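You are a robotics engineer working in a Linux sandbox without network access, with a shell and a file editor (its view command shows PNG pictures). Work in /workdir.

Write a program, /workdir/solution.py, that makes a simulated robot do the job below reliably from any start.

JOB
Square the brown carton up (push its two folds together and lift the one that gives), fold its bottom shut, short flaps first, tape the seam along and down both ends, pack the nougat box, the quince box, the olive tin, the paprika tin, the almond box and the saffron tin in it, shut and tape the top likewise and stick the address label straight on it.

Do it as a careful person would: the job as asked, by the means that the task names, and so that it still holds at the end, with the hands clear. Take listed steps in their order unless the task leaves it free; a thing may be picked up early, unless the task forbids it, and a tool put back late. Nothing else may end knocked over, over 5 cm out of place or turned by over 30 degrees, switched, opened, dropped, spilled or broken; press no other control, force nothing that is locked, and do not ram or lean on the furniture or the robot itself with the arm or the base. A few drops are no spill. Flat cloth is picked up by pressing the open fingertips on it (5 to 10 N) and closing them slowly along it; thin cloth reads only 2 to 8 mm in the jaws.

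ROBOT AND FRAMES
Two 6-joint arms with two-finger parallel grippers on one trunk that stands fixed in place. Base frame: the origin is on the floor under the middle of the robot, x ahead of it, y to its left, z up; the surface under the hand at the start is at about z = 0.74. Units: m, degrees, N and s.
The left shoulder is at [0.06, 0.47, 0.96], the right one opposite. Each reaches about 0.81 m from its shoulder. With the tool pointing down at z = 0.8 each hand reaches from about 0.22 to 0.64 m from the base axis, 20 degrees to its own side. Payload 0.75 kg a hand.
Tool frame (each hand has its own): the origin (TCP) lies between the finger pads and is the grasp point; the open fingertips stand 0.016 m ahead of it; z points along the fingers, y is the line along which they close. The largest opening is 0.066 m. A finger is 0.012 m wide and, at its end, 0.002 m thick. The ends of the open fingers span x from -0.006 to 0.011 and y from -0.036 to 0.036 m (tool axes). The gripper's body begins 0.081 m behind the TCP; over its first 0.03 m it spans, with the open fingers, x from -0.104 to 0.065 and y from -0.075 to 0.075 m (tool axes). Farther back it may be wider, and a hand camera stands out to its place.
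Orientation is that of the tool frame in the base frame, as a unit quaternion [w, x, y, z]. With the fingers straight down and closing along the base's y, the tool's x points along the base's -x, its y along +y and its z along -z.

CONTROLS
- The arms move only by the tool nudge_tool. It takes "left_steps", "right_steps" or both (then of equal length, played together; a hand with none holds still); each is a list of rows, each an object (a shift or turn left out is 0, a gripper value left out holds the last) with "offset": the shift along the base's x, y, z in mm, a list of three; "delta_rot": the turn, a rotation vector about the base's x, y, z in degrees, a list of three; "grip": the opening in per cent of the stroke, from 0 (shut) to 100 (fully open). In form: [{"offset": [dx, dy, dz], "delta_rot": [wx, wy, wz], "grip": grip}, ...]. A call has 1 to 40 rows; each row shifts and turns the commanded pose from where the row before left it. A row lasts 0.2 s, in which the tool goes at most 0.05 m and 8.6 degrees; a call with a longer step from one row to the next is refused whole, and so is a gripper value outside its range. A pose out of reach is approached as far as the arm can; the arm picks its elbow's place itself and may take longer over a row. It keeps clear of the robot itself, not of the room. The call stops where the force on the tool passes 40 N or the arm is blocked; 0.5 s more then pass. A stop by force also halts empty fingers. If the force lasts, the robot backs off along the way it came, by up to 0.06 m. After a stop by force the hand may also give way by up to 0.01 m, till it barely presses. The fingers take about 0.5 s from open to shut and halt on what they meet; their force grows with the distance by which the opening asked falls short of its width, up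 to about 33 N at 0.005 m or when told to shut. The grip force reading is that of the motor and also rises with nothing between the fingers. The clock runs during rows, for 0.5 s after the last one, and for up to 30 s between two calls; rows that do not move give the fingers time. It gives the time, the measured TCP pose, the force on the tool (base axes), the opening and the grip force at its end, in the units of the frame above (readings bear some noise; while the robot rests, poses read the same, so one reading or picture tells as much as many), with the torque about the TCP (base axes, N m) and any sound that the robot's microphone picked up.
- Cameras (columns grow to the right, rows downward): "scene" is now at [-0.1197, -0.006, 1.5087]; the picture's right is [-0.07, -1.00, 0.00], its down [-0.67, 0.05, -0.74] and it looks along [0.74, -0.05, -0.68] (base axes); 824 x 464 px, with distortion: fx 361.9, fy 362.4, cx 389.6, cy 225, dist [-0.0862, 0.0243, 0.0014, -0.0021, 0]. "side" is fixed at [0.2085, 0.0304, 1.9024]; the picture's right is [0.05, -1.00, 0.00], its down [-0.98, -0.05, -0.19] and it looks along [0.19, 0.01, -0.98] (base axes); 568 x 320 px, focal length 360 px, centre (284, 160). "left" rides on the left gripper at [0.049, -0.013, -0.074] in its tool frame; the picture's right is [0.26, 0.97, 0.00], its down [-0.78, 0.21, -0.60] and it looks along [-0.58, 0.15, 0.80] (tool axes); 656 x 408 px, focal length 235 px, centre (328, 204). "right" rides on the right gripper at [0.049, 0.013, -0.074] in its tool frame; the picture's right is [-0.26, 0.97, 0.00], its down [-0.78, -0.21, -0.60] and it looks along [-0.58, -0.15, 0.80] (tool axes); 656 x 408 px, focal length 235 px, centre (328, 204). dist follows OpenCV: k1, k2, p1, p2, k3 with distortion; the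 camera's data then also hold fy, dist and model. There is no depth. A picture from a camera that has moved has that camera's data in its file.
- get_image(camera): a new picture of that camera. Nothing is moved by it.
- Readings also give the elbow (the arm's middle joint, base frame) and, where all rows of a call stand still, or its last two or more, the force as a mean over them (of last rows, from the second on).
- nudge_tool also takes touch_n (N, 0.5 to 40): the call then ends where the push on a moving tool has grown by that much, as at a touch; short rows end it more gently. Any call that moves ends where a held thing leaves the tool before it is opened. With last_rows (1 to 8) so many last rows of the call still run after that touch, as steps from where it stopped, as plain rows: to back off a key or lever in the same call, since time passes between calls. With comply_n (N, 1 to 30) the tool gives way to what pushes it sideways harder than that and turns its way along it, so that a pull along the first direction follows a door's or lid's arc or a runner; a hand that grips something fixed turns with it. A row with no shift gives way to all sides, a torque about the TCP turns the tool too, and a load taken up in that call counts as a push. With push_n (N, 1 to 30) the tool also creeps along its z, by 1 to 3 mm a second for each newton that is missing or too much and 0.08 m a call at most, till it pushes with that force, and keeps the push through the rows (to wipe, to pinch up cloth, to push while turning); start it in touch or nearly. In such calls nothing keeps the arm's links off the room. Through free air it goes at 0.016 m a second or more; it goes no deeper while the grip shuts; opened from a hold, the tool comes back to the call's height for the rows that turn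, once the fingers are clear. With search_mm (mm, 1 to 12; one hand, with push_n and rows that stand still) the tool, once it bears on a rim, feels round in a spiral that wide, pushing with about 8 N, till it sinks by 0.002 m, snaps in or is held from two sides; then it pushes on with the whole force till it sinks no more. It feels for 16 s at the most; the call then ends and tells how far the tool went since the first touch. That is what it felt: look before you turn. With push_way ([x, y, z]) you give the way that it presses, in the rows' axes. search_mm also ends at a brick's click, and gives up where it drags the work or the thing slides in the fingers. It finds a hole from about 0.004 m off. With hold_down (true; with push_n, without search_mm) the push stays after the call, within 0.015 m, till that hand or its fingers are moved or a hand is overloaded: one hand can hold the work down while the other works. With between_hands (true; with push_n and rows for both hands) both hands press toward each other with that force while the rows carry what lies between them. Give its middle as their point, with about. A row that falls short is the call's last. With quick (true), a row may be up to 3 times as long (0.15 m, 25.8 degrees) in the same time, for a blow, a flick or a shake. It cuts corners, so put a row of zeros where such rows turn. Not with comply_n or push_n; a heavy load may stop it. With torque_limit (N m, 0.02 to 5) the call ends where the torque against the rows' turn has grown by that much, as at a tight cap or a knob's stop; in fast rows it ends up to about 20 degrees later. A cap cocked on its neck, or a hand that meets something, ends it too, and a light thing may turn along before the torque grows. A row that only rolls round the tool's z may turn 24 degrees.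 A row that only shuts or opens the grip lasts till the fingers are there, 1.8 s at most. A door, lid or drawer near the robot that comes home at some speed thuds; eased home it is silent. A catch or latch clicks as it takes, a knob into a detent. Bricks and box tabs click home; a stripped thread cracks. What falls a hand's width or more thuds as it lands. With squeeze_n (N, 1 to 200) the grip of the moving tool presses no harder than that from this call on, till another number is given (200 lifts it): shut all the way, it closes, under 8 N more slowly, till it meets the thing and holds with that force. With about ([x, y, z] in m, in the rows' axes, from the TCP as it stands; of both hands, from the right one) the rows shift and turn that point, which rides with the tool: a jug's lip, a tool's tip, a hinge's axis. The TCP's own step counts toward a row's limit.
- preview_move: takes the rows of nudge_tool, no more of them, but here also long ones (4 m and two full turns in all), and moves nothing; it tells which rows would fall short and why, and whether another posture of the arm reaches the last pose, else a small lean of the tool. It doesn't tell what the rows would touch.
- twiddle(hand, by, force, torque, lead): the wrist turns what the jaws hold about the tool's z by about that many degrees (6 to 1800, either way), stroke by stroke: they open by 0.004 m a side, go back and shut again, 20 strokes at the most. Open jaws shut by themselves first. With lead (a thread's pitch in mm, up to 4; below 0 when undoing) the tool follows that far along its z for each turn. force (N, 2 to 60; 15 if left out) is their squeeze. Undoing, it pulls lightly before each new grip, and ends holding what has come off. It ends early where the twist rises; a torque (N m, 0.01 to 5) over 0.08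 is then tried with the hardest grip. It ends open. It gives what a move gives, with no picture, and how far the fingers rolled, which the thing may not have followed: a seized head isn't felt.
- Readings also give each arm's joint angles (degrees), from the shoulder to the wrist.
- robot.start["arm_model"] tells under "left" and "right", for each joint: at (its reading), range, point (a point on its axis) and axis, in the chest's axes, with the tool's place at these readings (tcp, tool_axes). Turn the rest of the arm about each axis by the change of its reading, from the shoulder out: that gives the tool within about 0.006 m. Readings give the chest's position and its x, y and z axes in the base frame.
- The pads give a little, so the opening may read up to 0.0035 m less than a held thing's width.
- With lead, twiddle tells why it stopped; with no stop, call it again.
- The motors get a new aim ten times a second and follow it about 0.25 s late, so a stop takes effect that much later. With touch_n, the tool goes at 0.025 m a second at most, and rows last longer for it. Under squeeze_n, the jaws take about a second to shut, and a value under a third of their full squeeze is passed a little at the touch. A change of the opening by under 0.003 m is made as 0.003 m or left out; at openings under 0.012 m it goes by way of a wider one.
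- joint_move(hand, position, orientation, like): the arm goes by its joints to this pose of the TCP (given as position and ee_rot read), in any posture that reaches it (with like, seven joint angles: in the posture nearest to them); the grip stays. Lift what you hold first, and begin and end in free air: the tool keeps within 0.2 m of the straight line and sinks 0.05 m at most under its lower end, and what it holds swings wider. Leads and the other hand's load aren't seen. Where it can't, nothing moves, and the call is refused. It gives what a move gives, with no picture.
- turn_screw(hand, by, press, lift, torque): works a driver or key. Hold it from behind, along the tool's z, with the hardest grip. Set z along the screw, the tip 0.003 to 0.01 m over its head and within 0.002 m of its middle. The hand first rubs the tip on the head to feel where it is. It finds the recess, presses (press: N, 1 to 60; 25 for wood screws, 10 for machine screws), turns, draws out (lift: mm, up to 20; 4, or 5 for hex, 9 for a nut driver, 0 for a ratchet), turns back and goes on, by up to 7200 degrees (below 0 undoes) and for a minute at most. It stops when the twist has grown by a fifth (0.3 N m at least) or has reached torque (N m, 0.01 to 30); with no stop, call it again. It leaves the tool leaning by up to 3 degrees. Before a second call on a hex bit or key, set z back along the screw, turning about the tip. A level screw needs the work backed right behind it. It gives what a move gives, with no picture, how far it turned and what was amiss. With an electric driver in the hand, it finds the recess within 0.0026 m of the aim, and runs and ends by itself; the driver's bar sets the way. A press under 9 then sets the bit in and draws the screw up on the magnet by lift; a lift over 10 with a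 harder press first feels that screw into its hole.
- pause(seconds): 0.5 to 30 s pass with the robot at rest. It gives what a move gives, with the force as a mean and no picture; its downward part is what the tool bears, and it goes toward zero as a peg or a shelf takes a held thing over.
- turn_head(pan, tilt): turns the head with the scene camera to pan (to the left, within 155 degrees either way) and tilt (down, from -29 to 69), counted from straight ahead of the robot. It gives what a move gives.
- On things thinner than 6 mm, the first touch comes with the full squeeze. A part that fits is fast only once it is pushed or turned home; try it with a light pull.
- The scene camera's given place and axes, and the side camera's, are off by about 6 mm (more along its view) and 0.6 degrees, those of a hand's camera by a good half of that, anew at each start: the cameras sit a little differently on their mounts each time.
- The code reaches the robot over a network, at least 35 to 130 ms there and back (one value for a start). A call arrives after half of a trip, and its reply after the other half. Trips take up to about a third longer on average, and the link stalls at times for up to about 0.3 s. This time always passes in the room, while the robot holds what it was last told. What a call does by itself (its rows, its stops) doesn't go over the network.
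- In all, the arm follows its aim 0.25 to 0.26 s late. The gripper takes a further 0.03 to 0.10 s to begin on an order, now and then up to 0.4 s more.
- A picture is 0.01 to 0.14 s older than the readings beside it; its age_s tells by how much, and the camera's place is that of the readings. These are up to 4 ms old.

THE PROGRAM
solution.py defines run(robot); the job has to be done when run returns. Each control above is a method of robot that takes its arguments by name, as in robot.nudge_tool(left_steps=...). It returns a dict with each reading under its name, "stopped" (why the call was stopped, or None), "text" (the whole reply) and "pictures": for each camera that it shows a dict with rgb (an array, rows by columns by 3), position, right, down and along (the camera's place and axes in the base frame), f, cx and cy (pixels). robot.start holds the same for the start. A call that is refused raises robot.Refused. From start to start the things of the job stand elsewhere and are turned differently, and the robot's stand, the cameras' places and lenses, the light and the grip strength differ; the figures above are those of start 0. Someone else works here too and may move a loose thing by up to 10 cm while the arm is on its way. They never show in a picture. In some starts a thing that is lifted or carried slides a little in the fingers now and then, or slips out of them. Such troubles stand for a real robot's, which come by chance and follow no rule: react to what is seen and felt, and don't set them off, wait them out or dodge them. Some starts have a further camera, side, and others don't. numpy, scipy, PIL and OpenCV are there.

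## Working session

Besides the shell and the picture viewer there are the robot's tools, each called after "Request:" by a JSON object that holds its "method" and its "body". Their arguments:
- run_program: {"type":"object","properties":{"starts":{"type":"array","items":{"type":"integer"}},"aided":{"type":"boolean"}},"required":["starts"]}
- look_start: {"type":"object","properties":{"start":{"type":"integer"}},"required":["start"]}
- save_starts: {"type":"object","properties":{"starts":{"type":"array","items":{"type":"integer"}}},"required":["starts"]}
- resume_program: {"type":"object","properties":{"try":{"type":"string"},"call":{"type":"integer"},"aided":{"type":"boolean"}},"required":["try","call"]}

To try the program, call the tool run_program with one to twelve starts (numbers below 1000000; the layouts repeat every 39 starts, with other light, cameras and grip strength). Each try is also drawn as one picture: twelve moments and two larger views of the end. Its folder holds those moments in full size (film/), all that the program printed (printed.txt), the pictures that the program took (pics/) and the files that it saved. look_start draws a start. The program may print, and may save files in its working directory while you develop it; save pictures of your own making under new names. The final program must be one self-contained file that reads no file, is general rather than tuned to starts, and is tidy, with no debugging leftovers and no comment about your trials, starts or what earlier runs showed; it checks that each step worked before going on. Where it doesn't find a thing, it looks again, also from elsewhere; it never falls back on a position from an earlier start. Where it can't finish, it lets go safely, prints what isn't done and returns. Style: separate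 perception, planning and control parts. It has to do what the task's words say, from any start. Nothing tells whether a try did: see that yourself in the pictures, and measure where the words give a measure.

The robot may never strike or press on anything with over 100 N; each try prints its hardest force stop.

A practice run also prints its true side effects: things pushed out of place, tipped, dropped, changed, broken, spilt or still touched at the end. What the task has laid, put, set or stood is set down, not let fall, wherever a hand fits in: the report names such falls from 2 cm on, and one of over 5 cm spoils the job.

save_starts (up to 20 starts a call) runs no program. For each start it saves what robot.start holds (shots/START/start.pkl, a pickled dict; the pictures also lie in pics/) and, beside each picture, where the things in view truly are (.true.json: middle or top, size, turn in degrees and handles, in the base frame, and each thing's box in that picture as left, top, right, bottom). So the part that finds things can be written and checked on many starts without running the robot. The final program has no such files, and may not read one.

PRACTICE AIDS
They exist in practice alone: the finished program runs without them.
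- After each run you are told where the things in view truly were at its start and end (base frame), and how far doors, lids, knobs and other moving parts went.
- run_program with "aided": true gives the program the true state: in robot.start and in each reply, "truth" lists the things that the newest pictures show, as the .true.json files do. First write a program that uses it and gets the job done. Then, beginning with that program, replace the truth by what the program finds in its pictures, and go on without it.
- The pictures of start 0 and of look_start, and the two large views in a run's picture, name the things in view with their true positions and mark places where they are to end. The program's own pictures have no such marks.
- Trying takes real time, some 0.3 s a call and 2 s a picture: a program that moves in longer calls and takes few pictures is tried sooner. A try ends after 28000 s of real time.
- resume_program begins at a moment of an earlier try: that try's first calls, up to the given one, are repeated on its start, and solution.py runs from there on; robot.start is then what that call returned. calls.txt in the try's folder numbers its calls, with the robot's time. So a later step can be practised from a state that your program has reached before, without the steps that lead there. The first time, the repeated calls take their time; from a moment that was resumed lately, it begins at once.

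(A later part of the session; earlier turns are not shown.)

```bash
cd /workdir && cat dev/ed.py && cat dev/harness.py && cat dev/lg.sh && cat dev/extra.py
```

```text
def sub(f,a,b,n=1):
    f='/workdir/'+f; s=open(f).read(); assert s.count(a)>=1,(f,a); open(f,'w').write(s.replace(a,b) if n==0 else s.replace(a,b,n))
def cut(f,a,b,new):
    f='/workdir/'+f; s=open(f).read(); i=s.index(a); j=s.index(b,i); open(f,'w').write(s[:i]+new+s[j:])
P,J,T,V,C,H,A='src/e_plan.py','src/g_job.py','src/c_things.py','src/b_vision.py','src/f_ctrl.py','dev/harness.py','src/a_base.py'


# ---------------------------------------------------------------- development harness
import builtins, pickle, time, glob, copy, traceback, sys, os
np.set_printoptions(precision=1, suppress=True, linewidth=200)
def log(*a):
    with open('log.txt','a') as f: builtins.print(*a,file=f)
def mm(v): return (np.asarray(v)*1000).round().astype(int).tolist()
def _panels(th,fl):
    e=vec(cosd(th),0,sind(th)); n=vec(-sind(th),0,cosd(th)); A=vec(-.105,0,.0035); B=vec(.105,0,.0035)
    W={'front':((A+B)/2-Z*.002,Z,.049),'back':((A+B)/2+e*.14+Z*.002,-Z,.049),'left':(A+e*.07+n*.002,-n,.045),'right':(B+e*.07-n*.002,n,.045)}; o={}
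    for k,(c,inw,h) in W.items():
        o['brown carton' if k=='front' else f'brown carton {k} wall']=c
        for s,nm in ((-1,'bottom'),(1,'top')):
            nm=f'brown carton {k} {nm} flap'; a=fl.get(nm,0); o[nm]=c+s*Y*h+.035*(s*Y*cosd(a)+inw*sind(a))
    return o
_TH=[0]
def true_carton(T,like,off=0*Z):
    fl={n:t['now'] for n,t in T.items() if 'flap' in n}
    ths=[t['now'] if 'back' not in n else 180-t['now'] for n,t in T.items() if n.endswith('wall')]; th=_TH[0]=ths[0] if ths else _TH[0] or (180-like.corner if like.stance==UPRIGHT else like.corner); P=_panels(th,fl)
    ns=[n for n in P if n in T]
    if len(ns)<3 and like.stance==UPRIGHT and 'brown carton' in T and 'brown carton inside' in T and abs(T['brown carton']['centre'][2]-.79)<.004:
        f=vec(*T['brown carton']['centre']); d=unit((T['brown carton inside']['top']-f)*(1,1,0)); y=T['brown carton']['yaw']; w=cross(Z,heading(y)); y+=180*(w@d<0)
        c=Carton(*(f+cross(Z,heading(y))*.072+off)[:2],y,180-th if ths else like.corner,UPRIGHT,[fl.get(f'brown carton {k} top flap',np.nan) for k in ('right','back','left','front')]).facing(like.yaw)
        c.seen=~np.isnan(c.flaps); c.flaps=np.where(c.seen,c.flaps,like.flaps); c.odd=False; return c
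    if len(ns)<3: return None
    A=np.array([P[n] for n in ns]); B=np.array([T[n]['centre'] for n in ns]); R=Rotation.align_vectors(B-B.mean(0),A-A.mean(0))[0].as_matrix(); K=Pose(B.mean(0)-R@A.mean(0),R)
    m=K@(vec(0,0,.0035)+.07*vec(cosd(th),0,sind(th)))+off; yaw=atan2d(R[1,0],R[0,0])
    if abs(R[2,1])<.7: c=Carton(*m[:2],like.yaw+wrap(yaw-like.yaw),th,LYING,like.flaps*0); c.odd=abs(R[2,2])<.99; return c
    up=R[2,1]>0; end='top' if up else 'bottom'; order=('right','front','left','back') if up else ('right','back','left','front')
    c=Carton(*m[:2],yaw,180-th if up else th,UPRIGHT if up else ON_FLAPS,[fl.get(f'brown carton {k} {end} flap',np.nan) for k in order]).facing(like.yaw)
    c.seen=~np.isnan(c.flaps); c.flaps=np.where(c.seen,c.flaps,like.flaps); c.odd=abs(R[2,1])<.995 or abs(m[2]-c.middle[2])>.004; return c
def true_gun(t,off=0*Z):
    from scipy.optimize import least_squares
    c=np.array(t['centre'])+off; d=np.array(t['handles'][0])+off-c; way=unit(d*(1,1,0)); p=atan2d(d[2],norm(d[:2]))+10.7
    nose,up=-way*cosd(p)-Z*sind(p),Z*cosd(p)-way*sind(p); R0=np.column_stack([nose,up,cross(nose,up)]) if t['tilt']>45 else rot_z(t['yaw'])
    def f(w):
        R=from_rotvec(w)@R0; return np.r_[(R@vec(-.093,-.0175,0)-d)/.0006,(np.degrees(np.arccos(np.clip(R[2,2],-1,1)))-t['tilt'])/.3,wrap(atan2d(R[1,0],R[0,0])-t['yaw'])/.3]
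    R=from_rotvec(least_squares(f,np.zeros(3)+.01).x)@R0; return Pose(c-R@GUN_CENTRE,R)
def gs(g,c): d=g.p-c.top; return 'al %d sd %d up %d p %.0f roll %.0f yaw %.0f'%(*mm([-d@c.u,d@c.w,d[2]]),atan2d(-g.R[2,0],g.R[2,1]),np.degrees(np.arcsin(g.R[2,2])),np.degrees(np.arcsin(-g.R[:,2]@c.u)))
def grip_error(g,tool): e=(tool@GUN_GRIP.inverse()).inverse()@g; return 'shift %s turn %s'%(mm(e@GUN_GRIP.p-GUN_GRIP.p),to_rotvec(e.R).round())
def cs(c): return '%s %s y%.0f c%.1f %s'%(c.stance[:2],mm(c.middle[:2]),c.yaw,c.corner,c.flaps.round().astype(int).tolist() if c.stance!=LYING else '')+(' ODD' if getattr(c,'odd',0) else '')
def _flat(o):
    if isinstance(o,(Pose,Box,Carton,Arm,Room,Eyes)): return ('@',type(o).__name__,_flat(o.__dict__))
    if isinstance(o,dict): return {k:_flat(v) for k,v in o.items()}
    if isinstance(o,list): return [_flat(v) for v in o]
    return copy.deepcopy(o)
def _unflat(o):
    if isinstance(o,tuple) and o and isinstance(o[0],str) and o[0]=='@': x=object.__new__(globals()[o[1]]); x.__dict__.update(_unflat(o[2])); return x
    if isinstance(o,dict): return {k:_unflat(v) for k,v in o.items()}
    if isinstance(o,list): return [_unflat(v) for v in o]
    return o
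class Spy:
    def __init__(s,robot): s.r=robot; s.start=robot.start; s.Refused=robot.Refused; s.T={}; s.n=0; s.t=robot.start.get('time_s',0)
    def __getattr__(s,name):
        def call(**k):
            r=getattr(s.r,name)(**k); s.n+=1; s.t=r.get('time_s',s.t); s.last=r
            if name=='get_image': s.T={t['name']:t for t in r.get('truth') or []}
            odd=[k[:60] for k in r if 'reach' in k]
            if r.get('stopped') or odd or r.get('sound'): log('  !%d t%d'%(s.n,s.t),sys._getframe(1).f_code.co_name,(r.get('stopped') or '')[:75],*odd,r.get('sound') or '',r.get('left_ft_force'),r.get('right_ft_force'))
            return r
        return call
class DevJob(Job):
    def __init__(s,robot):
        if 'left_position' not in robot.start: robot.start=robot.pause(seconds=.5)
        spy=Spy(robot); s.V=[]; s.snaps={}; s.off=0*Z; s.done=0
        if RESUME:
            C=[(_unflat(pickle.load(open(f'/workdir/runs/{r}/snaps.pkl','rb'))[n]),n) for r,n in (RESUME if isinstance(RESUME,list) else [RESUME])]; s.robot=spy; s.body=Body(spy)
            snap,spy.n=min(C,key=lambda c:abs(c[0].get('t',0)-spy.t)*.1*('t' in c[0])+sum(norm(c[0]['arms'][h].q-s.body.arms[h].q) for h in HANDS)); s.taken=dict.fromkeys(HANDS); s.piles=dict(EMPTY); s.__dict__.update(snap); s.room.gun_home=snap.get('gun_home') or s.room.gun_home; s.gun_found=snap.get('gun_found') or s.room.gun_home
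            s.body.arms=s.arms; s.body.left,s.body.right=s.arms['left'],s.arms['right']; s.body.take(robot.start)
        else: Job.__init__(s,spy)
    def snap(s,name):
        s.t=s.robot.t
        s.snaps[s.robot.n]=_flat({k:v for k,v in s.__dict__.items() if k not in('robot','body','V','W','snaps','overview')}); log('== %s call %d t%d'%(name,s.robot.n,s.robot.t))
    def look(s,name='scene',hiding=HANDS):
        v=Job.look(s,name,hiding); s.seen=s.robot.T; s.W=getattr(s,'W',[])[-3:]+[v]
        s.V.append(dict(name=name,n=s.robot.n,by=[sys._getframe(i).f_code.co_name for i in range(1,5)],pic=dict(v.picture,rgb=cv2.imencode('.png',v.picture['rgb'])[1]),T=s.robot.T,off=s.off,
            **_flat(dict(pose=v.pose,balls=np.concatenate([s.balls(h) for h in hiding]),tools={h:a.pose for h,a in s.arms.items()},carton=s.carton,gun=s.gun,label=s.label,goods=s.goods,grip=getattr(s,'grip',None)))))
        return v
    def say(s,*hs): log('  t%d'%s.robot.t,sys._getframe(2).f_code.co_name,*[f"{h[0]}:{mm(s.arms[h].pose.p)} sh{mm(s.arms[h].shortfall)} F{s.arms[h].force.round().astype(int).tolist()} w{s.arms[h].opening*1000:.1f}" for h in hs])
    def work(s,strokes,*a,**k):
        ok=Job.work(s,strokes,*a,**k)
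        if VERBOSE>3: s.look(); c=true_carton(s.seen,s.carton,s.off); log('  now',s.robot.n,c and cs(c))
        if VERBOSE>2: s.say(*strokes)
        return ok
    def hold(s,t):
        Job.hold(s,t)
        if VERBOSE>1: s.say(*HANDS); s.look(); c=true_carton(s.seen,s.carton,s.off); log('  held',c and cs(c))
    def find_the_rest(s,view):
        t=[t for t in (true_carton(v['T'],s.carton) for v in s.V[-8:]) if t]; t=t and t[-1]
        if t: s.off=(s.carton.middle-t.middle)*(1,1,0); log('flat',cs(s.carton),'true',cs(t),'zero',s.eyes.zero('left'),s.eyes.zero('right'))
        Job.find_the_rest(s,view)
    def judge(s,old,what):
        t=true_carton(s.seen,s.carton.with_flaps(dict(enumerate(old.flaps))),s.off) if s.seen else None; c=s.carton
        if t is None: log('  %s %d ?'%(what,s.robot.n),cs(c)); return None
        bad=norm(t.middle-c.middle)>.005 or abs(t.yaw-c.yaw)>3 or abs(t.corner-c.corner)>3.5 or np.abs(t.flaps-c.flaps).max()>12
        if bad or VERBOSE or t.odd or norm(t.middle-old.middle)>.012: log('  %s %d'%(what,s.robot.n),cs(t),*(['!!VISION',cs(c)] if bad else ['d',mm((c.middle-t.middle)[:2]),'%.1f %.1f'%(c.yaw-t.yaw,c.corner-t.corner)]))
        if bad and TRUTH: s.note_carton(t); return norm(t.middle-old.middle)
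    def see_carton(s,*a,**k):
        old=s.carton; t0=time.process_time()
        try: r=Job.see_carton(s,*a,**k)
        except Failure:
            if not (TRUTH and s.seen): raise
            log('  !!LOST'); r=0
        s.V[-1]['args']=(a,k); r2=s.judge(old,sys._getframe(1).f_code.co_name)
        return r if r2 is None else r2
    def see_gun_in_hand(s,*a):
        try: Job.see_gun_in_hand(s,*a)
        finally:
            t=s.seen.get('green tape gun'); arm=s.arms['right']; g=arm.pose@s.grip.inverse(); t=t and true_gun(t,s.off)
            if VERBOSE>1 or t and norm(t.p-g.p)>.008 or sys.exc_info()[0]: log('   gun %d'%s.robot.n,gs(g,s.carton),'| true',t and gs(t,s.carton),t and grip_error(t,arm.pose),'w%.1f'%(arm.opening*1000),sys.exc_info()[1] or '')
    def roll(s,leg,lead=0,**k):
        Job.roll(s,leg,lead,**k)
        if VERBOSE>1 and lead: log('   ',leg,'lead %.1f t6 %.2f'%(lead*1000,s.arms['right'].twist),gs(s.arms['right'].pose@s.grip.inverse(),s.carton))
        if VERBOSE>2 and lead:
            s.look(); t=s.seen.get('green tape gun'); c=true_carton(s.seen,s.carton,s.off); log('      true',t and gs(true_gun(t,s.off),c or s.carton),c and cs(c))
    def press_on(s,*a):
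        if VERBOSE>1: log('    free t6 %.2f'%s.arms['right'].twist)
        return Job.press_on(s,*a)
    def is_taped(s):
        n=len(s.V); r=Job.is_taped(s); c=s.carton; W=s.W[-(len(s.V)-n):]
        log('  taped',r,'lid %.2f near %.2f'%(tape_on_lid(c,W[0]),tape_on_end(c,W[0],NEAR)),'far %.2f'%tape_on_end(c,W[1],FAR) if len(W)>1 else ''); return r
    def see_which(s,*a): r=Job.see_which(s,*a); s.judge(a[0],'which'); return r
    def see_lying_carton(s): old=s.carton; Job.see_lying_carton(s); s.judge(old,'lying')
    def check(s,name,centre,yaw,period):
        t=getattr(s,'seen',{}).get(name)
        if not t: return None
        d=centre-t['centre']-s.off; a=wrap(yaw-t['yaw'],period); bad=norm(d[:2])>.007 or abs(a)>6
        if bad or VERBOSE and s.done: log('  %s %d'%(name,s.robot.n),'!!VISION' if bad else '',mm(d),round(a),'tilt',t['tilt'])
        return (np.array(t['centre'])+s.off,yaw-a) if bad and TRUTH else None
    def note_gun(s,g):
        if sys._getframe(1).f_code.co_name!='put_gun_down':
            t=s.check('green tape gun',g@GUN_CENTRE,yaw_of(g),360)
            if t: g=lying_gun((*t[0][:2],t[1]))
        Job.note_gun(s,g)
    def note_feeder(s,p):
        t=s.check('address label',p[0].pose.p,yaw_of(p[0].pose)-90,180); Job.note_feeder(s,feeder_parts((*t[0][:2],t[1]+90)) if t else p)
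    def note_goods(s,n,b):
        t=s.check(n,b.pose.p,yaw_of(b.pose),180); Job.note_goods(s,n,Box(Pose(t[0],rot_z(t[1])),b.half) if t else b)
def run(robot):
    job=DevJob(robot); t0=time.process_time()
    try:
        steps=job.steps()
        while job.done<min(len(steps),UNTIL):
            job.snap(steps[job.done][0]); steps[job.done][1](); job.done+=1
        job.snap('end')
    except Exception: log(traceback.format_exc(limit=-4).replace('^','').replace('~','')); job.let_go()
    finally:
        log('cpu %d'%(time.process_time()-t0)); pickle.dump(job.V,open('views.pkl','wb')); pickle.dump(job.snaps,open('snaps.pkl','wb'))
#!/bin/bash
# compact logs: lg.sh 086
for d in /workdir/runs/$1*; do echo "## $(basename $d)"; grep -v "^ *$\|^Traceback\|^    [a-z(]\|^cpu" $d/log.txt | sed 's/File "solution.py", line [0-9]*, //; s/<run_path>.//; s/^== \([a-z]*\) .* call/=\1/; s/stopped in row//; s/the commanded pose.*measured one//' | awk '/^=/{printf "%s%s ", (p?"":""), $0; p=1; next} {if(p)print ""; p=0; print}END{print ""}' | cut -c1-${2:-170}; done
def _f(s,last):
    strokes = s.line_up(lambda: {h: closing(s.carton, h, last) for h in HANDS}, s.see_carton, both(0))
    s.follow(strokes, 1, 3); s.body.settle(*HANDS); Job.work(s,strokes,3,8)
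    for i in range(8,15):
        Job.work(s,strokes,i,i+1); s.look(); c=true_carton(s.seen,s.carton,s.off)
        log(i,s.robot.n,c and cs(c),{n[13:18]:t['now'] for n,t in s.seen.items() if 'top flap' in n},*[(mm(s.carton.hinge(k).inverse()@(s.arms[h].pose@(Z*TIP))),s.arms[h].force.round().tolist()) for h,k in zip(HANDS,(LEFT,RIGHT))])
    s.look('left'); s.look('right')
    raise SystemError
DevJob.fold_long_flaps=_f
DevJob.let_go=lambda s:0
```

```bash
cd /workdir && cat src/c_things.py
```

```text
# ======================================================================================
# Perception: the things of the job
# ======================================================================================

LYING, ON_FLAPS, UPRIGHT = "lying", "on its flaps", "upright"
LENGTH, WIDTH, HEIGHT, CARD, FLAP = 0.21, 0.14, 0.096, 0.004, 0.071
FAR, LEFT, NEAR, RIGHT = range(4)


def brown(view):
    return view.tint(32, 8, 0.24, 0.62)


def card(view):
    """Once the carton stands open, the faces that look up may be bleached, and its shadow is brownish too."""
    return view.tint(34, 9, np.interp(view.value, (0.35, 0.6), (0.3, 0.16)), 0.64)


class Carton:
    """The carton as a tube: x along its long walls, z toward the end that is being worked on.

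    corner is the angle between the walls; flaps tells how far those of that end are folded in.
    """

    def __init__(self, x, y, yaw, corner, stance, flaps=(0, 0, 0, 0)):
        self.numbers, self.stance, self.flaps = vec(x, y, yaw, corner), stance, np.array(flaps, float)
        self.yaw, self.corner, self.u = yaw, corner, heading(yaw)
        self.w = cross(Z, self.u)
        if stance == LYING:
            self.pose = Pose(vec(x, y, TABLE + CARD + WIDTH / 2 * sind(corner)), frame(-self.w, x=self.u))
        else:
            self.pose = Pose(vec(x, y, TABLE + HEIGHT / 2 + (FLAP if stance == ON_FLAPS else CARD / 2)), rot_z(yaw))
        self.middle = self.pose.p
        self.top = self.middle + Z * (HEIGHT + CARD) / 2

    def moved(self, numbers):
        return Carton(*numbers, *self.numbers[len(numbers):], self.stance, self.flaps)

    def gap(self, other):
        """How far the other is from it, a turn counting by the way of its corners."""
        return norm(other.numbers[:2] - self.numbers[:2]) + 0.002 * abs(other.yaw - self.yaw)

    def opened(self, corner=90):
        return self.moved((*self.numbers[:3], corner))

    def with_flaps(self, angles):
        return Carton(*self.numbers, self.stance, [angles.get(side, old) for side, old in enumerate(self.flaps)])

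    def facing(self, yaw):
        """The same standing carton, with its x the way that is nearer to yaw."""
        halves = round((yaw - self.yaw) / 180)
        return Carton(*self.numbers + (0, 0, 180 * halves, 0), self.stance, np.roll(self.flaps, 2 * halves))

    def wall(self, side):
        """The middle of a wall, with its y outward."""
        slant = heading(self.corner)
        centre, along = (slant * WIDTH / 2, X) if side % 2 else (X * LENGTH / 2, -slant)
        sign = 1 if side < 2 else -1
        out = cross(Z, along)
        return self.pose @ Pose(sign * (centre + out * CARD / 2), np.column_stack([sign * along, sign * out, Z]))

    def hinge(self, side, end=1):
        """The middle of a flap's crease, with its y outward and its z along the unfolded flap."""
        return self.wall(side) @ Pose(Z * end * (HEIGHT / 2 - (0 if side % 2 else CARD)), np.diag([end, 1.0, end]))

    def flap(self, side, angle, end=1):
        pose = self.hinge(side, end) @ Pose(np.zeros(3), rot_x(angle)) @ Pose(Z * (FLAP + 0.001) / 2, np.eye(3))
        return Box(pose, ((LENGTH if side % 2 else WIDTH) / 2 - 0.0025, CARD / 2, (FLAP - 0.001) / 2))

    def parts(self):
        """The four flaps of the working end, the walls, and the other flaps."""
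        return ([self.flap(side, self.flaps[side]) for side in range(4)]
                + [Box(self.wall(side), ((LENGTH if side % 2 else WIDTH) / 2, CARD / 2, HEIGHT / 2)) for side in range(4)]
                + ([self.flap(side, 90, -1) for side in (LEFT, RIGHT)] if self.stance == UPRIGHT else
                   [self.flap(side, 0, -1) for side in range(4)]))

    def model(self, numbers):
        return self.moved(numbers).parts()


def find_flat_carton(view):
    """The flat carton anywhere before the robot, and how sure that is."""
    flat = Carton(0.42, 0.05, 0, 2, LYING)
    rough, _ = match(view, brown(view), flat.model, flat.middle, 0.25, range(-180, 0, 6), 0.006)
    place, backing = fit(flat.model, rough, (0.02, 0.02, 6), [view], brown, (8, 5, 3))
    return flat.moved(place), backing


def by_its_creases(flat, views):
    """The flat carton turned so that its x points to the fold that gives, as the slots of its upper side tell."""
    def darkness(carton, view):
        uv = view.project(carton.pose @ np.array([(-0.035 + dx, 0.004, z) for dx in (-0.012, -0.002, 0, 0.002, 0.012)
                                                  for z in (-0.1, -0.085, -0.07, 0.07, 0.085, 0.1)])).reshape(5, -1, 2)
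        shade = sample(view.rgb.mean(2), uv)
        return ((np.minimum(shade[0], shade[4]) - shade[1:4].min(0)) * sample(view.clear, uv).min(0)).sum()

    return max((flat, flat.moved(flat.numbers + (0, 0, 180, 0))), key=lambda c: sum(darkness(c, view) for view in views))


def evidence(carton, view, tint):
    """How much of this carton's edges the view shows, less what it lacks; edges that coincide count once."""
    outline = Outline(carton.parts(), view).search(2, tint)
    _, cell, crowd = np.unique(np.int32(outline.uv // 3), axis=0, return_inverse=True, return_counts=True)
    return ((np.minimum(outline.strength, 0.6) * np.exp(-outline.offset ** 2 / 2.5) - 0.12) / crowd[cell.ravel()]).sum()


def wrong_shade(carton, view, side):
    """How much brighter or darker a flap shows than its slope allows: the light comes from above."""
    parts, eye = carton.parts(), view.pose.p
    flap = parts[side]
    face = flap.pose.R[:, 1] * np.sign((eye - flap.pose.p) @ flap.pose.R[:, 1])
    points = flap.pose @ (flap.half * [(x, 0, z) for x in np.linspace(-0.8, 0.8, 7) for z in (-0.5, 0, 0.5)]) + face * 0.003
    uv = view.project(points)[None]
    seen = ~np.any([part.blocks(eye, points) for part in parts], axis=0) & (sample(view.clear, uv)[0] > 0.99)
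    shade = np.median(sample(view.value, uv)[0, seen]) if seen.sum() > 3 else np.nan
    return np.nan_to_num(np.clip(abs(shade - 0.33 - 0.45 * max(face[2], 0)) - 0.08, 0, 0.2))


def find_carton(expected, view, radius, flaps=None):
    """The carton within radius of where it is expected, and how sure that is.

    flaps: for each side whose flap may have moved, the least and the greatest angle.
    """
    colour = brown if expected.corner < 15 else card
    tint, flaps, turn = colour(view), flaps or {}, min(90, 15 + 400 * radius)
    place, _ = match(view, tint, expected.model, expected.middle, radius, expected.yaw + np.arange(-turn, turn + 1, 4), 0.004)
    x, _ = fit(expected.model, np.r_[place, expected.corner], (0.008, 0.008, 4, 3), [view], colour, (6, 4, 3))
    carton = expected.moved(x)
    spread = np.r_[0.004, 0.004, 2, 3, [5 if side in flaps else 2 for side in range(4)]]
    for _ in range(2 if flaps else 1):
        for side, (least, most) in flaps.items():
            carton = max((carton.with_flaps({side: a}) for a in np.arange(most, least - 1, -4)),
                         key=lambda c: evidence(c, view, tint) - 50 * wrong_shade(c, view, side)
                         - min(0.1 * abs(c.flaps[side] - expected.flaps[side]), 3))
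        x, backing = fit(lambda x: Carton(*x[:4], expected.stance, x[4:]).parts(), np.r_[carton.numbers, carton.flaps],
                         spread, [view], colour, (3, 2, 2), prior=np.r_[carton.numbers[:3], expected.corner, carton.flaps])
        carton = Carton(*x[:4], expected.stance, x[4:])
    return carton, backing


def find_lying_carton(expected, view):
    """The carton on its side, however far it stands open."""
    def score(corner):
        guess = Carton(*expected.numbers[:3], corner, LYING)
        place, likeness = match(view, brown(view), guess.model, guess.middle, 0.1, guess.yaw + np.arange(-24, 25, 6), 0.005)
        return likeness, guess.moved(place)

    guesses = sorted(map(score, (2, 20, 40, 55, 70, 82, 91, 100)), key=lambda item: -item[0])
    return max((find_carton(guess, view, 0.01) for _, guess in guesses[:3]), key=lambda item: item[1])


GOODS = {  # size, and hue, its tolerance and least saturation
    "nougat box": ((0.100, 0.042, 0.024), None),
    "quince box": ((0.066, 0.046, 0.034), (29, 8, 0.54)),
    "olive tin": ((0.066, 0.044, 0.030), (92, 20, 0.25)),
    "paprika tin": ((0.050, 0.036, 0.040), (3, 10, 0.45)),
    "almond box": ((0.060, 0.040, 0.036), (-145, 15, 0.35)),
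    "saffron tin": ((0.042, 0.034, 0.024), (50, 7, 0.55)),
}
BOARD = vec(0.2, 0.3, 0.01)


def lying_box(size, foot):
    """The model of a box that stands level; a fourth number, if any, raises it."""
    return lambda x: [Box(Pose(vec(x[0], x[1], foot + size[2] / 2 + sum(x[3:])), rot_z(x[2])), np.array(size) / 2)]


def pale_wood(view):
    return view.tint(41, 7, 0.12, 0.31)


def lettered_cream(view):
    """Pale, with dark lettering near."""
    stroke = disc(max(2, 0.007 * view.focal[0] / (view.pose.p[2] - TABLE)))
    paper = cv2.morphologyEx(view.rgb, cv2.MORPH_CLOSE, stroke)
    light = paper.max(2)
    pale = ramp((light - paper.min(2)) / (light + 0.03), 0.19, 0.11) * ramp(light, 0.6, 0.8)
    ink = ramp((paper - view.rgb).mean(2) / (light + 0.03), 0.08, 0.2) * cv2.erode(pale, disc(1))
    return np.float32(pale * ramp(cv2.blur(cv2.dilate(ink, stroke), (2 * len(stroke) - 1,) * 2), 0.05, 0.4))


def goods_tint(name, view):
    colour = GOODS[name][1]
    return colour and view.tint(*colour)


def yaw_of(pose):
    return atan2d(pose.R[1, 0], pose.R[0, 0])


def find_goods(name, view, middle, radius, foot, size=None):
    """One of the goods as a box, and how sure that is."""
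    size, tint = size or GOODS[name][0], goods_tint(name, view)
    model = lying_box(size, foot)
    sought = lying_box((*size[:2], 0), foot + size[2]) if tint is None else model
    likeness, place = lettered_cream(view) if tint is None else tint, middle
    for span in (radius, 0.02):
        place, score = match(view, likeness, sought, vec(*place[:2], foot + size[2]), span, range(0, 180, 6), 0.002)
    place, backing = fit(model, place, (0.005, 0.005, 6), [view], lambda view: tint, (4, 3, 2))
    return model(place)[0], min(2 * score, 0.3 + backing)


def box_close_up(box, view, screens=(), turn=48):
    """A box that is roughly known, by its edges alone: from near, glare takes its colours."""
    model = lying_box(2 * box.half, box.pose.p[2] - box.half[2])
    place, score = match_edges(view, model, vec(*box.pose.p[:2], yaw_of(box.pose)), 0.03, turn, screens)
    place, _ = fit(model, place, (0.003, 0.003, 4), [view], None, (3, 2), screens=screens)
    return model(place)[0], score


def find_moved_goods(name, box, view, before, middle):
    """Where one of the goods has got to since the view before: its old place, if no other shows a change."""
    colour = GOODS[name][1]
    likeness = ramp(np.abs(cv2.blur(view.rgb - before.rgb, (3, 3))).max(2), 0.04, 0.1) * before.clear
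    if colour:
        likeness = likeness * view.tint(colour[0], colour[1] + 8, 0.65 * colour[2])
    likeness = cv2.fillConvexPoly(np.float32(likeness), cv2.convexHull(np.int32(view.project(box.corners()))), 0.5)
    place = middle
    for span in (0.4, 0.03):
        place, _ = match(view, likeness, lying_box(2 * box.half, TABLE + 0.005), vec(*place[:2], TABLE + 0.02), span,
                         range(0, 180, 15), 0.004)
    return place


def box_on_any_face(name, place, foot, views, screens):
    """One of the goods as two close views agree on it, and how sure that is."""
    long, wide, high = GOODS[name][0]
    found = []
    for size in ((long, wide, high), (long, high, wide), (max(wide, high), min(wide, high), long)):
        (box, score), (other, more) = (box_close_up(lying_box(size, foot)(place)[0], view, screens, 88) for view in views)
        found.append((box, (score + more) / 2 - 10 * norm(box.pose.p - other.pose.p)))
    return max(found, key=lambda item: item[1])


def find_board(view):
    model = lying_box(BOARD, TABLE)
    wares = np.max([goods_tint(name, view) for name in GOODS if GOODS[name][1]], axis=0)
    likeness = np.maximum(pale_wood(view), 0.8 * wares)
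    place, score = match(view, likeness, model, vec(0.48, 0.38, TABLE), 0.25, range(0, 180, 5), 0.005)
    place, _ = fit(model, place, (0.01, 0.01, 5), [view], pale_wood, (5, 3))
    return model(place), 2 * score


ROLLER = 0.012
GUN_HEIGHT = TABLE + 0.029
GUN_CENTRE = vec(-0.141, 0.049, 0)
GUN_BALLS = np.array([(0, 0, 0, 0.027), (-0.041, 0.015, 0, 0.034), (-0.105, 0.058, 0, 0.06), (-0.161, 0.032, 0, 0.035)]
                     + [(x, 0.032, 0, 0.019) for x in (-0.21, -0.245, -0.28)])


def gun_parts(pose):
    """The hub, handle and roll of the tape gun: its origin is in the roller, x to the nose, y to the roll."""
    def at(*place):
        return pose @ Pose(vec(*place), np.eye(3))

    return [Cylinder(at(-0.105, 0.058, 0), 0.038, 0.0255), Box(at(-0.229, 0.032, 0), (0.0645, 0.009, 0.0155)),
            Cylinder(at(-0.105, 0.058, 0), 0.054, 0.025)]


def whole_gun(pose):
    return gun_parts(pose) + [Box(pose @ Pose(vec(-0.086, 0.009, 0), np.eye(3)), (0.098, 0.025, 0.029))]


def lying_gun(x):
    """The gun's pose on the table, from the place of its middle."""
    return Pose(vec(x[0], x[1], GUN_HEIGHT), rot_z(x[2])) @ Pose(-GUN_CENTRE, np.eye(3))


def gun_green(view):
    return view.tint(145, 25, 0.17)


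def gun_colours(view):
    return np.maximum(gun_green(view), view.tint(30, 9, 0.46))


def find_gun(view, middle, radius):
    def greens(x):
        hub, handle, _ = gun_parts(lying_gun(x))
        return [Cylinder(hub.pose + Z * hub.half[2], hub.half[0], 0), handle]

    place = middle
    for span, yaws in ((radius, range(-180, 180, 8)), (0.02, None)):
        place, score = match(view, gun_green(view), greens, vec(*place[:2], GUN_HEIGHT + 0.02), span,
                             yaws or place[2] + np.arange(-8, 9, 2))
    return gun_close_up(lying_gun(place), view)[0], 1.5 * score


def gun_close_up(gun, view):
    """The lying gun whose place is known to a centimetre or two."""
    reach = 0.022 * view.focal[0] / norm(view.pose.p - gun.p)
    place, _ = fit(lambda x: gun_parts(lying_gun(x)), vec(*(gun @ GUN_CENTRE)[:2], yaw_of(gun)), (0.008, 0.008, 4), [view],
                   gun_colours, np.geomspace(reach, 2, 5).round().astype(int))
    return lying_gun(place), support(gun_parts(lying_gun(place)), [view])


GUN_PLATE = [(-0.182, 0.0125), (0.002, -0.008), (0.004, 0.005), (-0.071, 0.07), (-0.182, 0.07)]


def held_gun_parts(pose):
    """From aside, the side plate, the roller and the tape that leads to it show too."""
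    return gun_parts(pose) + [Sheet(pose - pose.R[:, 2] * 0.028, GUN_PLATE), Cylinder(pose, ROLLER, 0.025),
                              Box(pose @ Pose(vec(-0.034, 0.037, 0), rot_z(-63.6)), (0.05, 0, 0.025))]


def find_held_gun(gun, held_at, view, screens):
    """The gun, which may have slid and twisted about this point of its handle, and how sure that is."""
    def slid(x):
        return gun @ Pose(held_at + x[:3], from_rotvec(x[3:])) @ Pose(-held_at, np.eye(3))

    def model(x):
        return held_gun_parts(slid(x))

    gauge, outline = edge_gauge(view, 1.0), Outline(model(np.zeros(6)), view, screens=screens)
    if len(outline.uv) < 30:
        return gun, 0
    small = [(slide, 0, rise, -lever * skew, twist, lever) for slide in np.arange(-0.008, 0.013, 0.004) for rise in (-0.003, 0, 0.003)
             for twist in np.arange(-9, 9.1, 1.5) for lever in np.arange(-6, 6.1, 1.5) for skew in (0, 1)]
    large = [(slide, 0, rise, 0, twist, lever) for slide in np.arange(-0.008, 0.029, 0.006) for rise in np.arange(-0.039, 0.01, 0.004)
             for twist in np.arange(-25, 25.1, 2) for lever in (-2, 1)]
    slips, points = np.array(small + large), gun.inverse() @ outline.points - held_at
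    turns = Rotation.from_rotvec(slips[:, 3:], degrees=True).as_matrix()
    places = gun @ (points @ turns.transpose(0, 2, 1) + held_at + slips[:, None, :3])
    scores, handle = gauge(outline, places), outline.rim & (outline.index == 1)
    if handle.sum() > 3:
        green, uv, out = gun_green(view), view.project(places[:, handle]), outline.normal[handle] * 2
        scores = scores + 0.3 * (sample(green, uv - out) - sample(green, uv + out)).mean(1)
    best = (scores - np.minimum(0.02 * ((slips / (0.004, 1, 0.003, 6, 4, 3)) ** 2).sum(1), 0.15)).argmax()
    x, _ = fit(model, slips[best], (0.003, 0.001, 0.002, 1.5, 2, 2), [view], None, (2, 2), screens=screens)
    return slid(x), scores[best]


def tape_contrast(view, middle, along, across):
    """How much the colour of a patch on the seam differs from that of the card on both its sides."""
    grid = np.stack(np.meshgrid(np.linspace(-0.004, 0.004, 4), np.linspace(-0.007, 0.007, 7)), -1) @ np.array([along, across])
    shades = [np.log(np.median(sample(view.rgb, view.project(middle + across * aside + grid)), (0, 1)) + 0.02)
              for aside in (-0.046, -0.009, 0.009, 0.046)]
    step = (shades[1] + shades[2] - shades[0] - shades[3]) / 2
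    return norm(step - step.mean())


def tape_on_lid(carton, view):
    """Glare may hide a part of it."""
    return np.median([tape_contrast(view, carton.top + carton.u * along, carton.u, carton.w) for along in np.linspace(-0.09, 0.09, 7)])


def tape_on_end(carton, view, side):
    wall = carton.wall(side)
    return min(tape_contrast(view, wall @ vec(0, CARD / 2, HEIGHT / 2 - depth), Z, wall.R[:, 0]) for depth in (0.018, 0.03))


LABEL = vec(0.09, 0.06, 0)
LABEL_HEIGHT = TABLE + 0.0755
FEEDER = vec(0.1086, 0.118, 0.074)


def feeder_parts(x):
    """The label and the feeder under it, from the label's middle and the way into the feeder; a fourth number raises them."""
    label = Pose(vec(x[0], x[1], LABEL_HEIGHT + sum(x[3:])), rot_z(x[2]))
    return [Box(label, LABEL / 2), Box(label @ Pose(vec(0.0425, 0, -0.0385), np.eye(3)), FEEDER / 2)]


def slate(view):
    bluish = np.maximum(ramp(view.saturation, 0.25, 0.15), ramp(np.abs(wrap(view.hue + 140)), 45, 30))
    return np.float32(ramp(view.value, 0.74, 0.6) * bluish)


def find_feeder(views, middle, radius):
    view, place = views[0], middle
    for span in (radius, 0.02):
        place, score = match(view, slate(view), feeder_parts, vec(*place[:2], LABEL_HEIGHT), span, range(-84, 85, 6), unlike=1)
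    body = feeder_parts(place)[1].pose.p
    guesses = [vec(*(body - 0.0425 * heading(yaw))[:2], yaw) for yaw in place[2] + vec(0, 90, -90) if abs(yaw) < 100]
    place, _ = max((match_edges(view, feeder_parts, guess, 0.024, 12) for guess in guesses), key=lambda item: item[1])
    place, backing = fit(feeder_parts, place, (0.004, 0.004, 4), views, None, (4, 3, 2))
    return feeder_parts(place), min(2 * score, 0.3 + backing)


def feeder_close_up(label, view):
    """The feeder whose place is nearly known, also in height, and how sure that is."""
    guess = vec(*label.pose.p[:2], yaw_of(label.pose), label.pose.p[2] - LABEL_HEIGHT)
    place, backing = fit(feeder_parts, guess, (0.004, 0.004, 2, 0.004), [view], None, (8, 5, 3, 2))
    return feeder_parts(place), backing


def is_white(view, middle):
    """Whether the label shows round this point."""
    uv = view.project(middle + np.stack(np.meshgrid(*[np.linspace(-0.012, 0.012, 7)] * 2, [0]), -1)[:, :, 0])
    return np.mean((sample(view.value, uv) > 0.72) & (sample(view.saturation, uv) < 0.16)) > 0.5


def leaflet_parts(x):
    """The leaflet on its stand, from the middle of its foot."""
    foot = Pose(vec(x[0], x[1], TABLE), rot_z(x[2]) @ rot_y(33))
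    return [Box(foot @ Pose(Z * 0.158, np.eye(3)), (0.003, 0.21, 0.158))]


def find_leaflet(view):
    """By its rows of drawings on white."""
    stroke = disc(0.036 * view.focal[0])
    paper = cv2.morphologyEx(view.rgb.min(2), cv2.MORPH_CLOSE, stroke)
    drawn = ramp(paper - view.rgb.min(2), 0.15, 0.3)
    likeness = np.float32(ramp(paper, 0.6, 0.75) * ramp(cv2.morphologyEx(drawn, cv2.MORPH_CLOSE, stroke), 0.2, 0.6))
    place = vec(0.66, 0.05)
    for radius in (0.25, 0.08, 0.03):
        place, score = match(view, likeness, leaflet_parts, vec(*place[:2], TABLE), radius, range(-30, 31, 6), 0.008)
    place, _ = fit(leaflet_parts, place, (0.02, 0.02, 5), [view], None, (8, 5, 3))
    return leaflet_parts(place), 2 * score
```

```bash
cd /workdir && cat tmp/k10.py; cat tmp/k1.py; for s in 105 107 112; do dev/lg.sh 101_start$s 190 | head -40; done
```

```text
from vz import *
import glob
from multiprocessing import Pool
def one(d):
    r=os.path.basename(d); o=''; V=views(r)
    for i,v in enumerate(V):
        if v['name']=='scene' and v['by'][:2]==['see_carton','see_carton'] and v['by'][2]=='fold_short_flaps' or v['by'][:2]==['see_carton','fold_short_flaps']:
            e=V[i+1]['carton'] if i+1<len(V) else None; t=true_carton(v['T'],v['carton'],v['off'])
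            if e and t: e=e.facing(t.yaw); o+=' %d%s c%.1f(%+.1f) '%(v['n'],t.stance[:2],t.corner,e.corner-t.corner)+' '.join('%.0f(%+.0f)'%(t.flaps[s],e.flaps[s]-t.flaps[s]) if t.seen[s] else '?%.0f'%e.flaps[s] for s in (0,2))
    return r[9:]+o
for o in Pool().map(one,sorted(glob.glob('runs/096_*')+glob.glob('runs/101_*'))): print(o)
from vz import *
import glob
for d in sorted(glob.glob('runs/%s_*'%sys.argv[1])):
    r=os.path.basename(d); o=r[4:]; last=None
    for v in views(r):
        if v['name']!='scene' or not v['carton']: continue
        e=_unflat(v['carton']) if isinstance(v['carton'],tuple) else v['carton']
        if e.stance!=ON_FLAPS: continue
        t=true_carton(v['T'],e,v['off'])
        if not t: continue
        by=[b for b in v['by'] if b not in('look','see_carton','see_which','line_up','<lambda>')][0]
        k=(round(t.corner,0),tuple((t.flaps/3).round()))
        if k!=last: o+=' | %d %s %.1f %s'%(v['n'],by[:7],t.corner,'/'.join('%d'%a for a in t.flaps))
        last=k
    print(o)
## 101_start105
=finding 0 t0 
flat ly [422, 12] y-115 c1.9  true ly [419, 8] y-116 c2.0  zero [-2.4 -0.5 -0.1  3.6  2.6 -2.7] [-0.6 -0.1 -0.2  3.2 -1.7 -1.6]
  quince box 42 !!VISION [-6, 0, 0] -7 tilt 0
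  olive tin 42 !!VISION [-3, 1, 0] -7 tilt 0
  paprika tin 42 !!VISION [-6, -1, 0] -8 tilt 0
  almond box 42 !!VISION [-5, -1, 0] -7 tilt 0
  saffron tin 42 !!VISION [-7, 0, 0] -9 tilt 0
=squaring 46 t93 
  lying 75 ly [418, 29] y-103 c92.0  d [0, 0] 1.1 -0.8
=standing 75 t159 =folding 84 t180 
  !132 t290 send  18 (right hand): the arm was blocked (hand on something outs  [-1.3, -2.0, -1.7] [2.6, -2.2, -0.3]
  shut_long_flaps 141 on [385, -87] y54 c87.7 [77, 3, 94, 4] !!VISION on [445, -122] y56 c93.3 [90, 90, 90, 90]
  shut_long_flaps 145 on [394, -79] y54 c87.7 [90, 40, 86, 4] !!VISION on [392, -79] y54 c89.0 [90, 2, 89, 4]
  in bring_to
  in shift
  in line_up
  in approach
Failure: the left hand has no room to work

## 101_start107
=finding 0 t0 
flat ly [383, 89] y-119 c1.9  true ly [393, 84] y-120 c2.0  zero [-1.  -0.4  0.4  0.5  4.1 -4.9] [ 0.3 -0.3  0.2  1.1  0.8 -4.4]
  quince box 41 !!VISION [-4, -1, 0] -12 tilt 0
  olive tin 41 !!VISION [2, 2, 0] -21 tilt 0
  paprika tin 41 !!VISION [-3, 1, 0] -12 tilt 0
  almond box 41 !!VISION [3, 1, 0] -19 tilt 0
  saffron tin 41 !!VISION [-1, 1, 0] -19 tilt 0
=squaring 45 t99 
  lying 72 ly [374, 32] y-104 c92.0  d [2, 0] 0.5 0.3
=standing 72 t166 =folding 81 t188 
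  !131 t302 send  18 (right hand): the arm was blocked (hand on something outs  [-1.5, -0.3, -0.8] [1.0, -3.1, -1.5]
  shut_long_flaps 138 on [346, -63] y39 c92.4 [91, 90, 93, 0] !!VISION on [354, -71] y40 c91.9 [90, 90, 90, 90]
  shut_long_flaps 142 on [341, -65] y37 c92.3 [90, 40, 88, 0] d [3, -1] 0.4 0.1
  in bring_to
  in shift
  in line_up
  in approach
Failure: the left hand has no room to work

## 101_start112
=finding 0 t0 
flat ly [449, 25] y-61 c1.8  true ly [446, 22] y-62 c2.0  zero [ 0.7 -0.1  0.6 -3.4 -0.7  2.5] [ 1.8  0.5 -0.9 -3.7 -0.8  0.1]
  olive tin 42 !!VISION [1, 4, 0] 7 tilt 0
  saffron tin 42 !!VISION [-5, 0, 0] -81 tilt 0
=squaring 46 t102 
  lay_ready 53 ly [440, 32] y-94 c2.0  d [0, 0] 0.0 0.9
  lying 82 ly [433, 81] y-100 c2.0  d [0, 0] 0.2 -0.2
  lying 111 ly [423, 42] y-100 c92.0  d [-1, 0] -0.0 -0.6
=standing 111 t247 =folding 120 t268 
  !202 t444 send  18 (right hand): the arm was blocked (hand on something outs  [-1.4, -2.5, -1.3] [4.0, -2.3, -0.6]
  !206 t452 send  15 (left hand): the force on the tool passed its limit at 40  [-1.6, 3.7, 1.6] [-0.2, -2.0, -0.3]
  shut_long_flaps 208 on [383, -100] y49 c89.4 [83, 10, 78, 1] !!VISION on [389, -145] y-35 c86.5 [90, 90, 90, 90]
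  shut_long_flaps 212 on [383, -100] y49 c89.2 [90, 40, 78, 1] !!VISION on [389, -144] y-36 c84.9 [90, 26, 91, 22]
  in bring_to
  in clasp
                           both((False, True)))
  in line_up
  in approach
Failure: the left hand has no room to work
```

```bash
cd /workdir && export PYTHONPATH=dev:tmp:$PYTHONPATH OMP_NUM_THREADS=1 && python3 tmp/k1.py 101 | cut -c1-420; python3 tmp/k10.py
```

```text
start102 | 84 stand_u 89.6 0/-1/0/0 | 99 fold_sh 89.2 85/0/85/0 | 110 bring_t 88.5 83/0/85/0 | 113 fold_lo 88.5 85/0/85/0 | 125 shut_lo 87.2 90/90/90/90 | 217 turn_ov 92.8 90/89/0/0
start103 | 90 stand_u 88.5 0/0/0/0 | 106 true_up 90.8 0/1/0/0 | 120 fold_sh 90.6 84/2/85/-1 | 121 fold_sh 90.6 84/2/85/-1 | 123 shift 90.6 85/0/84/0 | 131 bring_t 90.3 87/-2/84/0 | 134 fold_lo 90.3 84/-1/84/0 | 146 shut_lo 89.6 90/90/90/90
start104 | 83 stand_u 89.6 0/-1/0/0 | 86 fold_sh 89.6 0/0/0/0 | 98 fold_sh 89.3 86/0/83/0 | 101 shift 89.3 83/0/86/0 | 125 shut_lo 89.9 91/90/90/90 | 214 turn_ov 90.1 90/88/0/0
start105 | 84 stand_u 87.5 0/0/0/0 | 100 true_up 91.0 0/1/0/0 | 103 fold_sh 91.0 0/0/0/0 | 115 fold_sh 90.0 85/3/77/0 | 116 fold_sh 90.0 85/3/77/-1 | 118 shift 90.0 77/0/85/0 | 126 bring_t 89.8 80/-2/85/0 | 129 fold_lo 89.8 77/-1/85/0 | 141 shut_lo 87.7 77/2/94/3 | 145 shut_lo 87.7 90/40/85/3
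start106 | 84 stand_u 89.1 0/-1/0/0 | 99 fold_sh 88.8 84/1/84/0 | 102 shift 88.8 84/0/84/0 | 110 bring_t 88.8 86/-2/84/0 | 113 fold_lo 88.8 83/-1/84/0 | 125 shut_lo 89.4 90/90/90/90 | 221 turn_ov 90.6 90/88/0/0
start107 | 81 stand_u 88.0 0/-1/0/0 | 97 true_up 91.4 0/0/0/1 | 112 fold_sh 90.4 84/1/78/2 | 113 fold_sh 90.4 84/1/78/1 | 115 shift 90.4 78/0/84/0 | 138 shut_lo 92.4 90/90/92/0 | 142 shut_lo 92.3 90/40/88/0
start108 | 84 stand_u 89.0 0/-1/0/0 | 100 true_up 91.9 0/0/0/-1 | 103 fold_sh 91.9 0/0/0/0 | 115 fold_sh 91.2 84/2/84/-2 | 118 shift 91.2 84/0/84/0 | 126 bring_t 89.9 87/-3/84/0 | 129 fold_lo 89.9 83/-1/84/0 | 141 shut_lo 89.2 90/90/90/90 | 234 turn_ov 90.8 90/89/0/0
start109
start110 | 107 stand_u 86.7 0/0/0/0 | 123 true_up 91.9 0/1/0/-1 | 138 fold_sh 91.1 86/2/84/-1 | 141 shift 91.1 84/0/86/0 | 149 bring_t 90.2 88/-2/86/0 | 152 fold_lo 90.2 84/-1/86/0 | 166 shut_lo 90.4 90/90/90/90 | 264 turn_ov 89.6 90/88/0/0
start111 | 98 stand_u 89.5 0/-1/0/0 | 113 fold_sh 89.2 84/0/84/0 | 124 bring_t 88.8 87/-2/84/0 | 127 fold_lo 88.8 84/-1/84/0 | 141 shut_lo 88.1 90/90/90/90 | 238 turn_ov 91.9 90/88/0/0
start112 | 120 stand_u 86.5 0/-1/0/0 | 136 true_up 93.8 0/0/0/-1 | 141 true_up 93.8 0/0/0/0 | 152 true_up 85.7 0/2/0/-1 | 157 true_up 85.7 0/0/0/0 | 168 true_up 89.5 0/3/0/-1 | 171 fold_sh 89.5 0/0/0/0 | 183 fold_sh 89.3 77/4/83/-1 | 186 shift 89.3 83/0/77/0 | 194 bring_t 89.1 87/-3/77/0 | 197 fold_lo 89.1 83/-1/77/0 | 208 shut_lo 89.4 83/10/77/1 | 212 shut_lo 89.2 90/40/77/1
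start113
100 118on c89.4(-0.2) 84(+3) 86(+3)
101 114on c88.2(+0.0) 84(+0) 83(+1) 390up c90.9(+0.0) ?85 ?84
90 99on c88.5(-0.1) 84(+3) 83(+1)
91 100on c89.1(+0.2) 86(+2) 86(+2)
92 99on c89.3(-0.2) 84(+5) 85(+3)
93 120on c88.9(-0.0) ?83 86(+2)
94 118on c89.7(+0.0) 85(-1) 77(-1) 134on c89.6(-0.2) 85(-1) 86(-2)
95 100on c88.2(-0.7) 86(+6) 86(-1)
96 98on c89.0(-0.2) 84(+2) 85(-0) 381up c92.8(+0.1) ?85 ?67 397up c92.8(+0.1) ?85 ?80
97 114on c90.4(+0.1) 86(+2) 84(+3)
98 99on c88.6(-0.1) 84(+4) 84(+1)
99 100on c89.4(+0.0) 84(+1) 85(+2)
102 100on c89.2(-0.0) 86(-2) 86(-2)
103 121on c90.6(-0.0) 84(+3) 85(+2)
104 99on c89.3(+0.2) 86(+0) 83(+0) 348up c90.0(-0.1) ?84 ?84
105 116on c90.0(+0.3) 86(+4) 78(+3)
106 100on c88.8(+0.0) 84(+6) 84(+3)
107 113on c90.4(+0.3) 85(-1) 78(+1)
108 116on c91.2(-0.1) 85(+3) 84(+4) 365up c91.0(-0.4) ?84 ?84
109
110 139on c91.1(-0.1) 86(+3) 84(+4)
111 114on c89.2(+0.0) 84(+3) 84(+3)
112 184on c89.3(-0.1) 78(+1) 83(+4)
113
```

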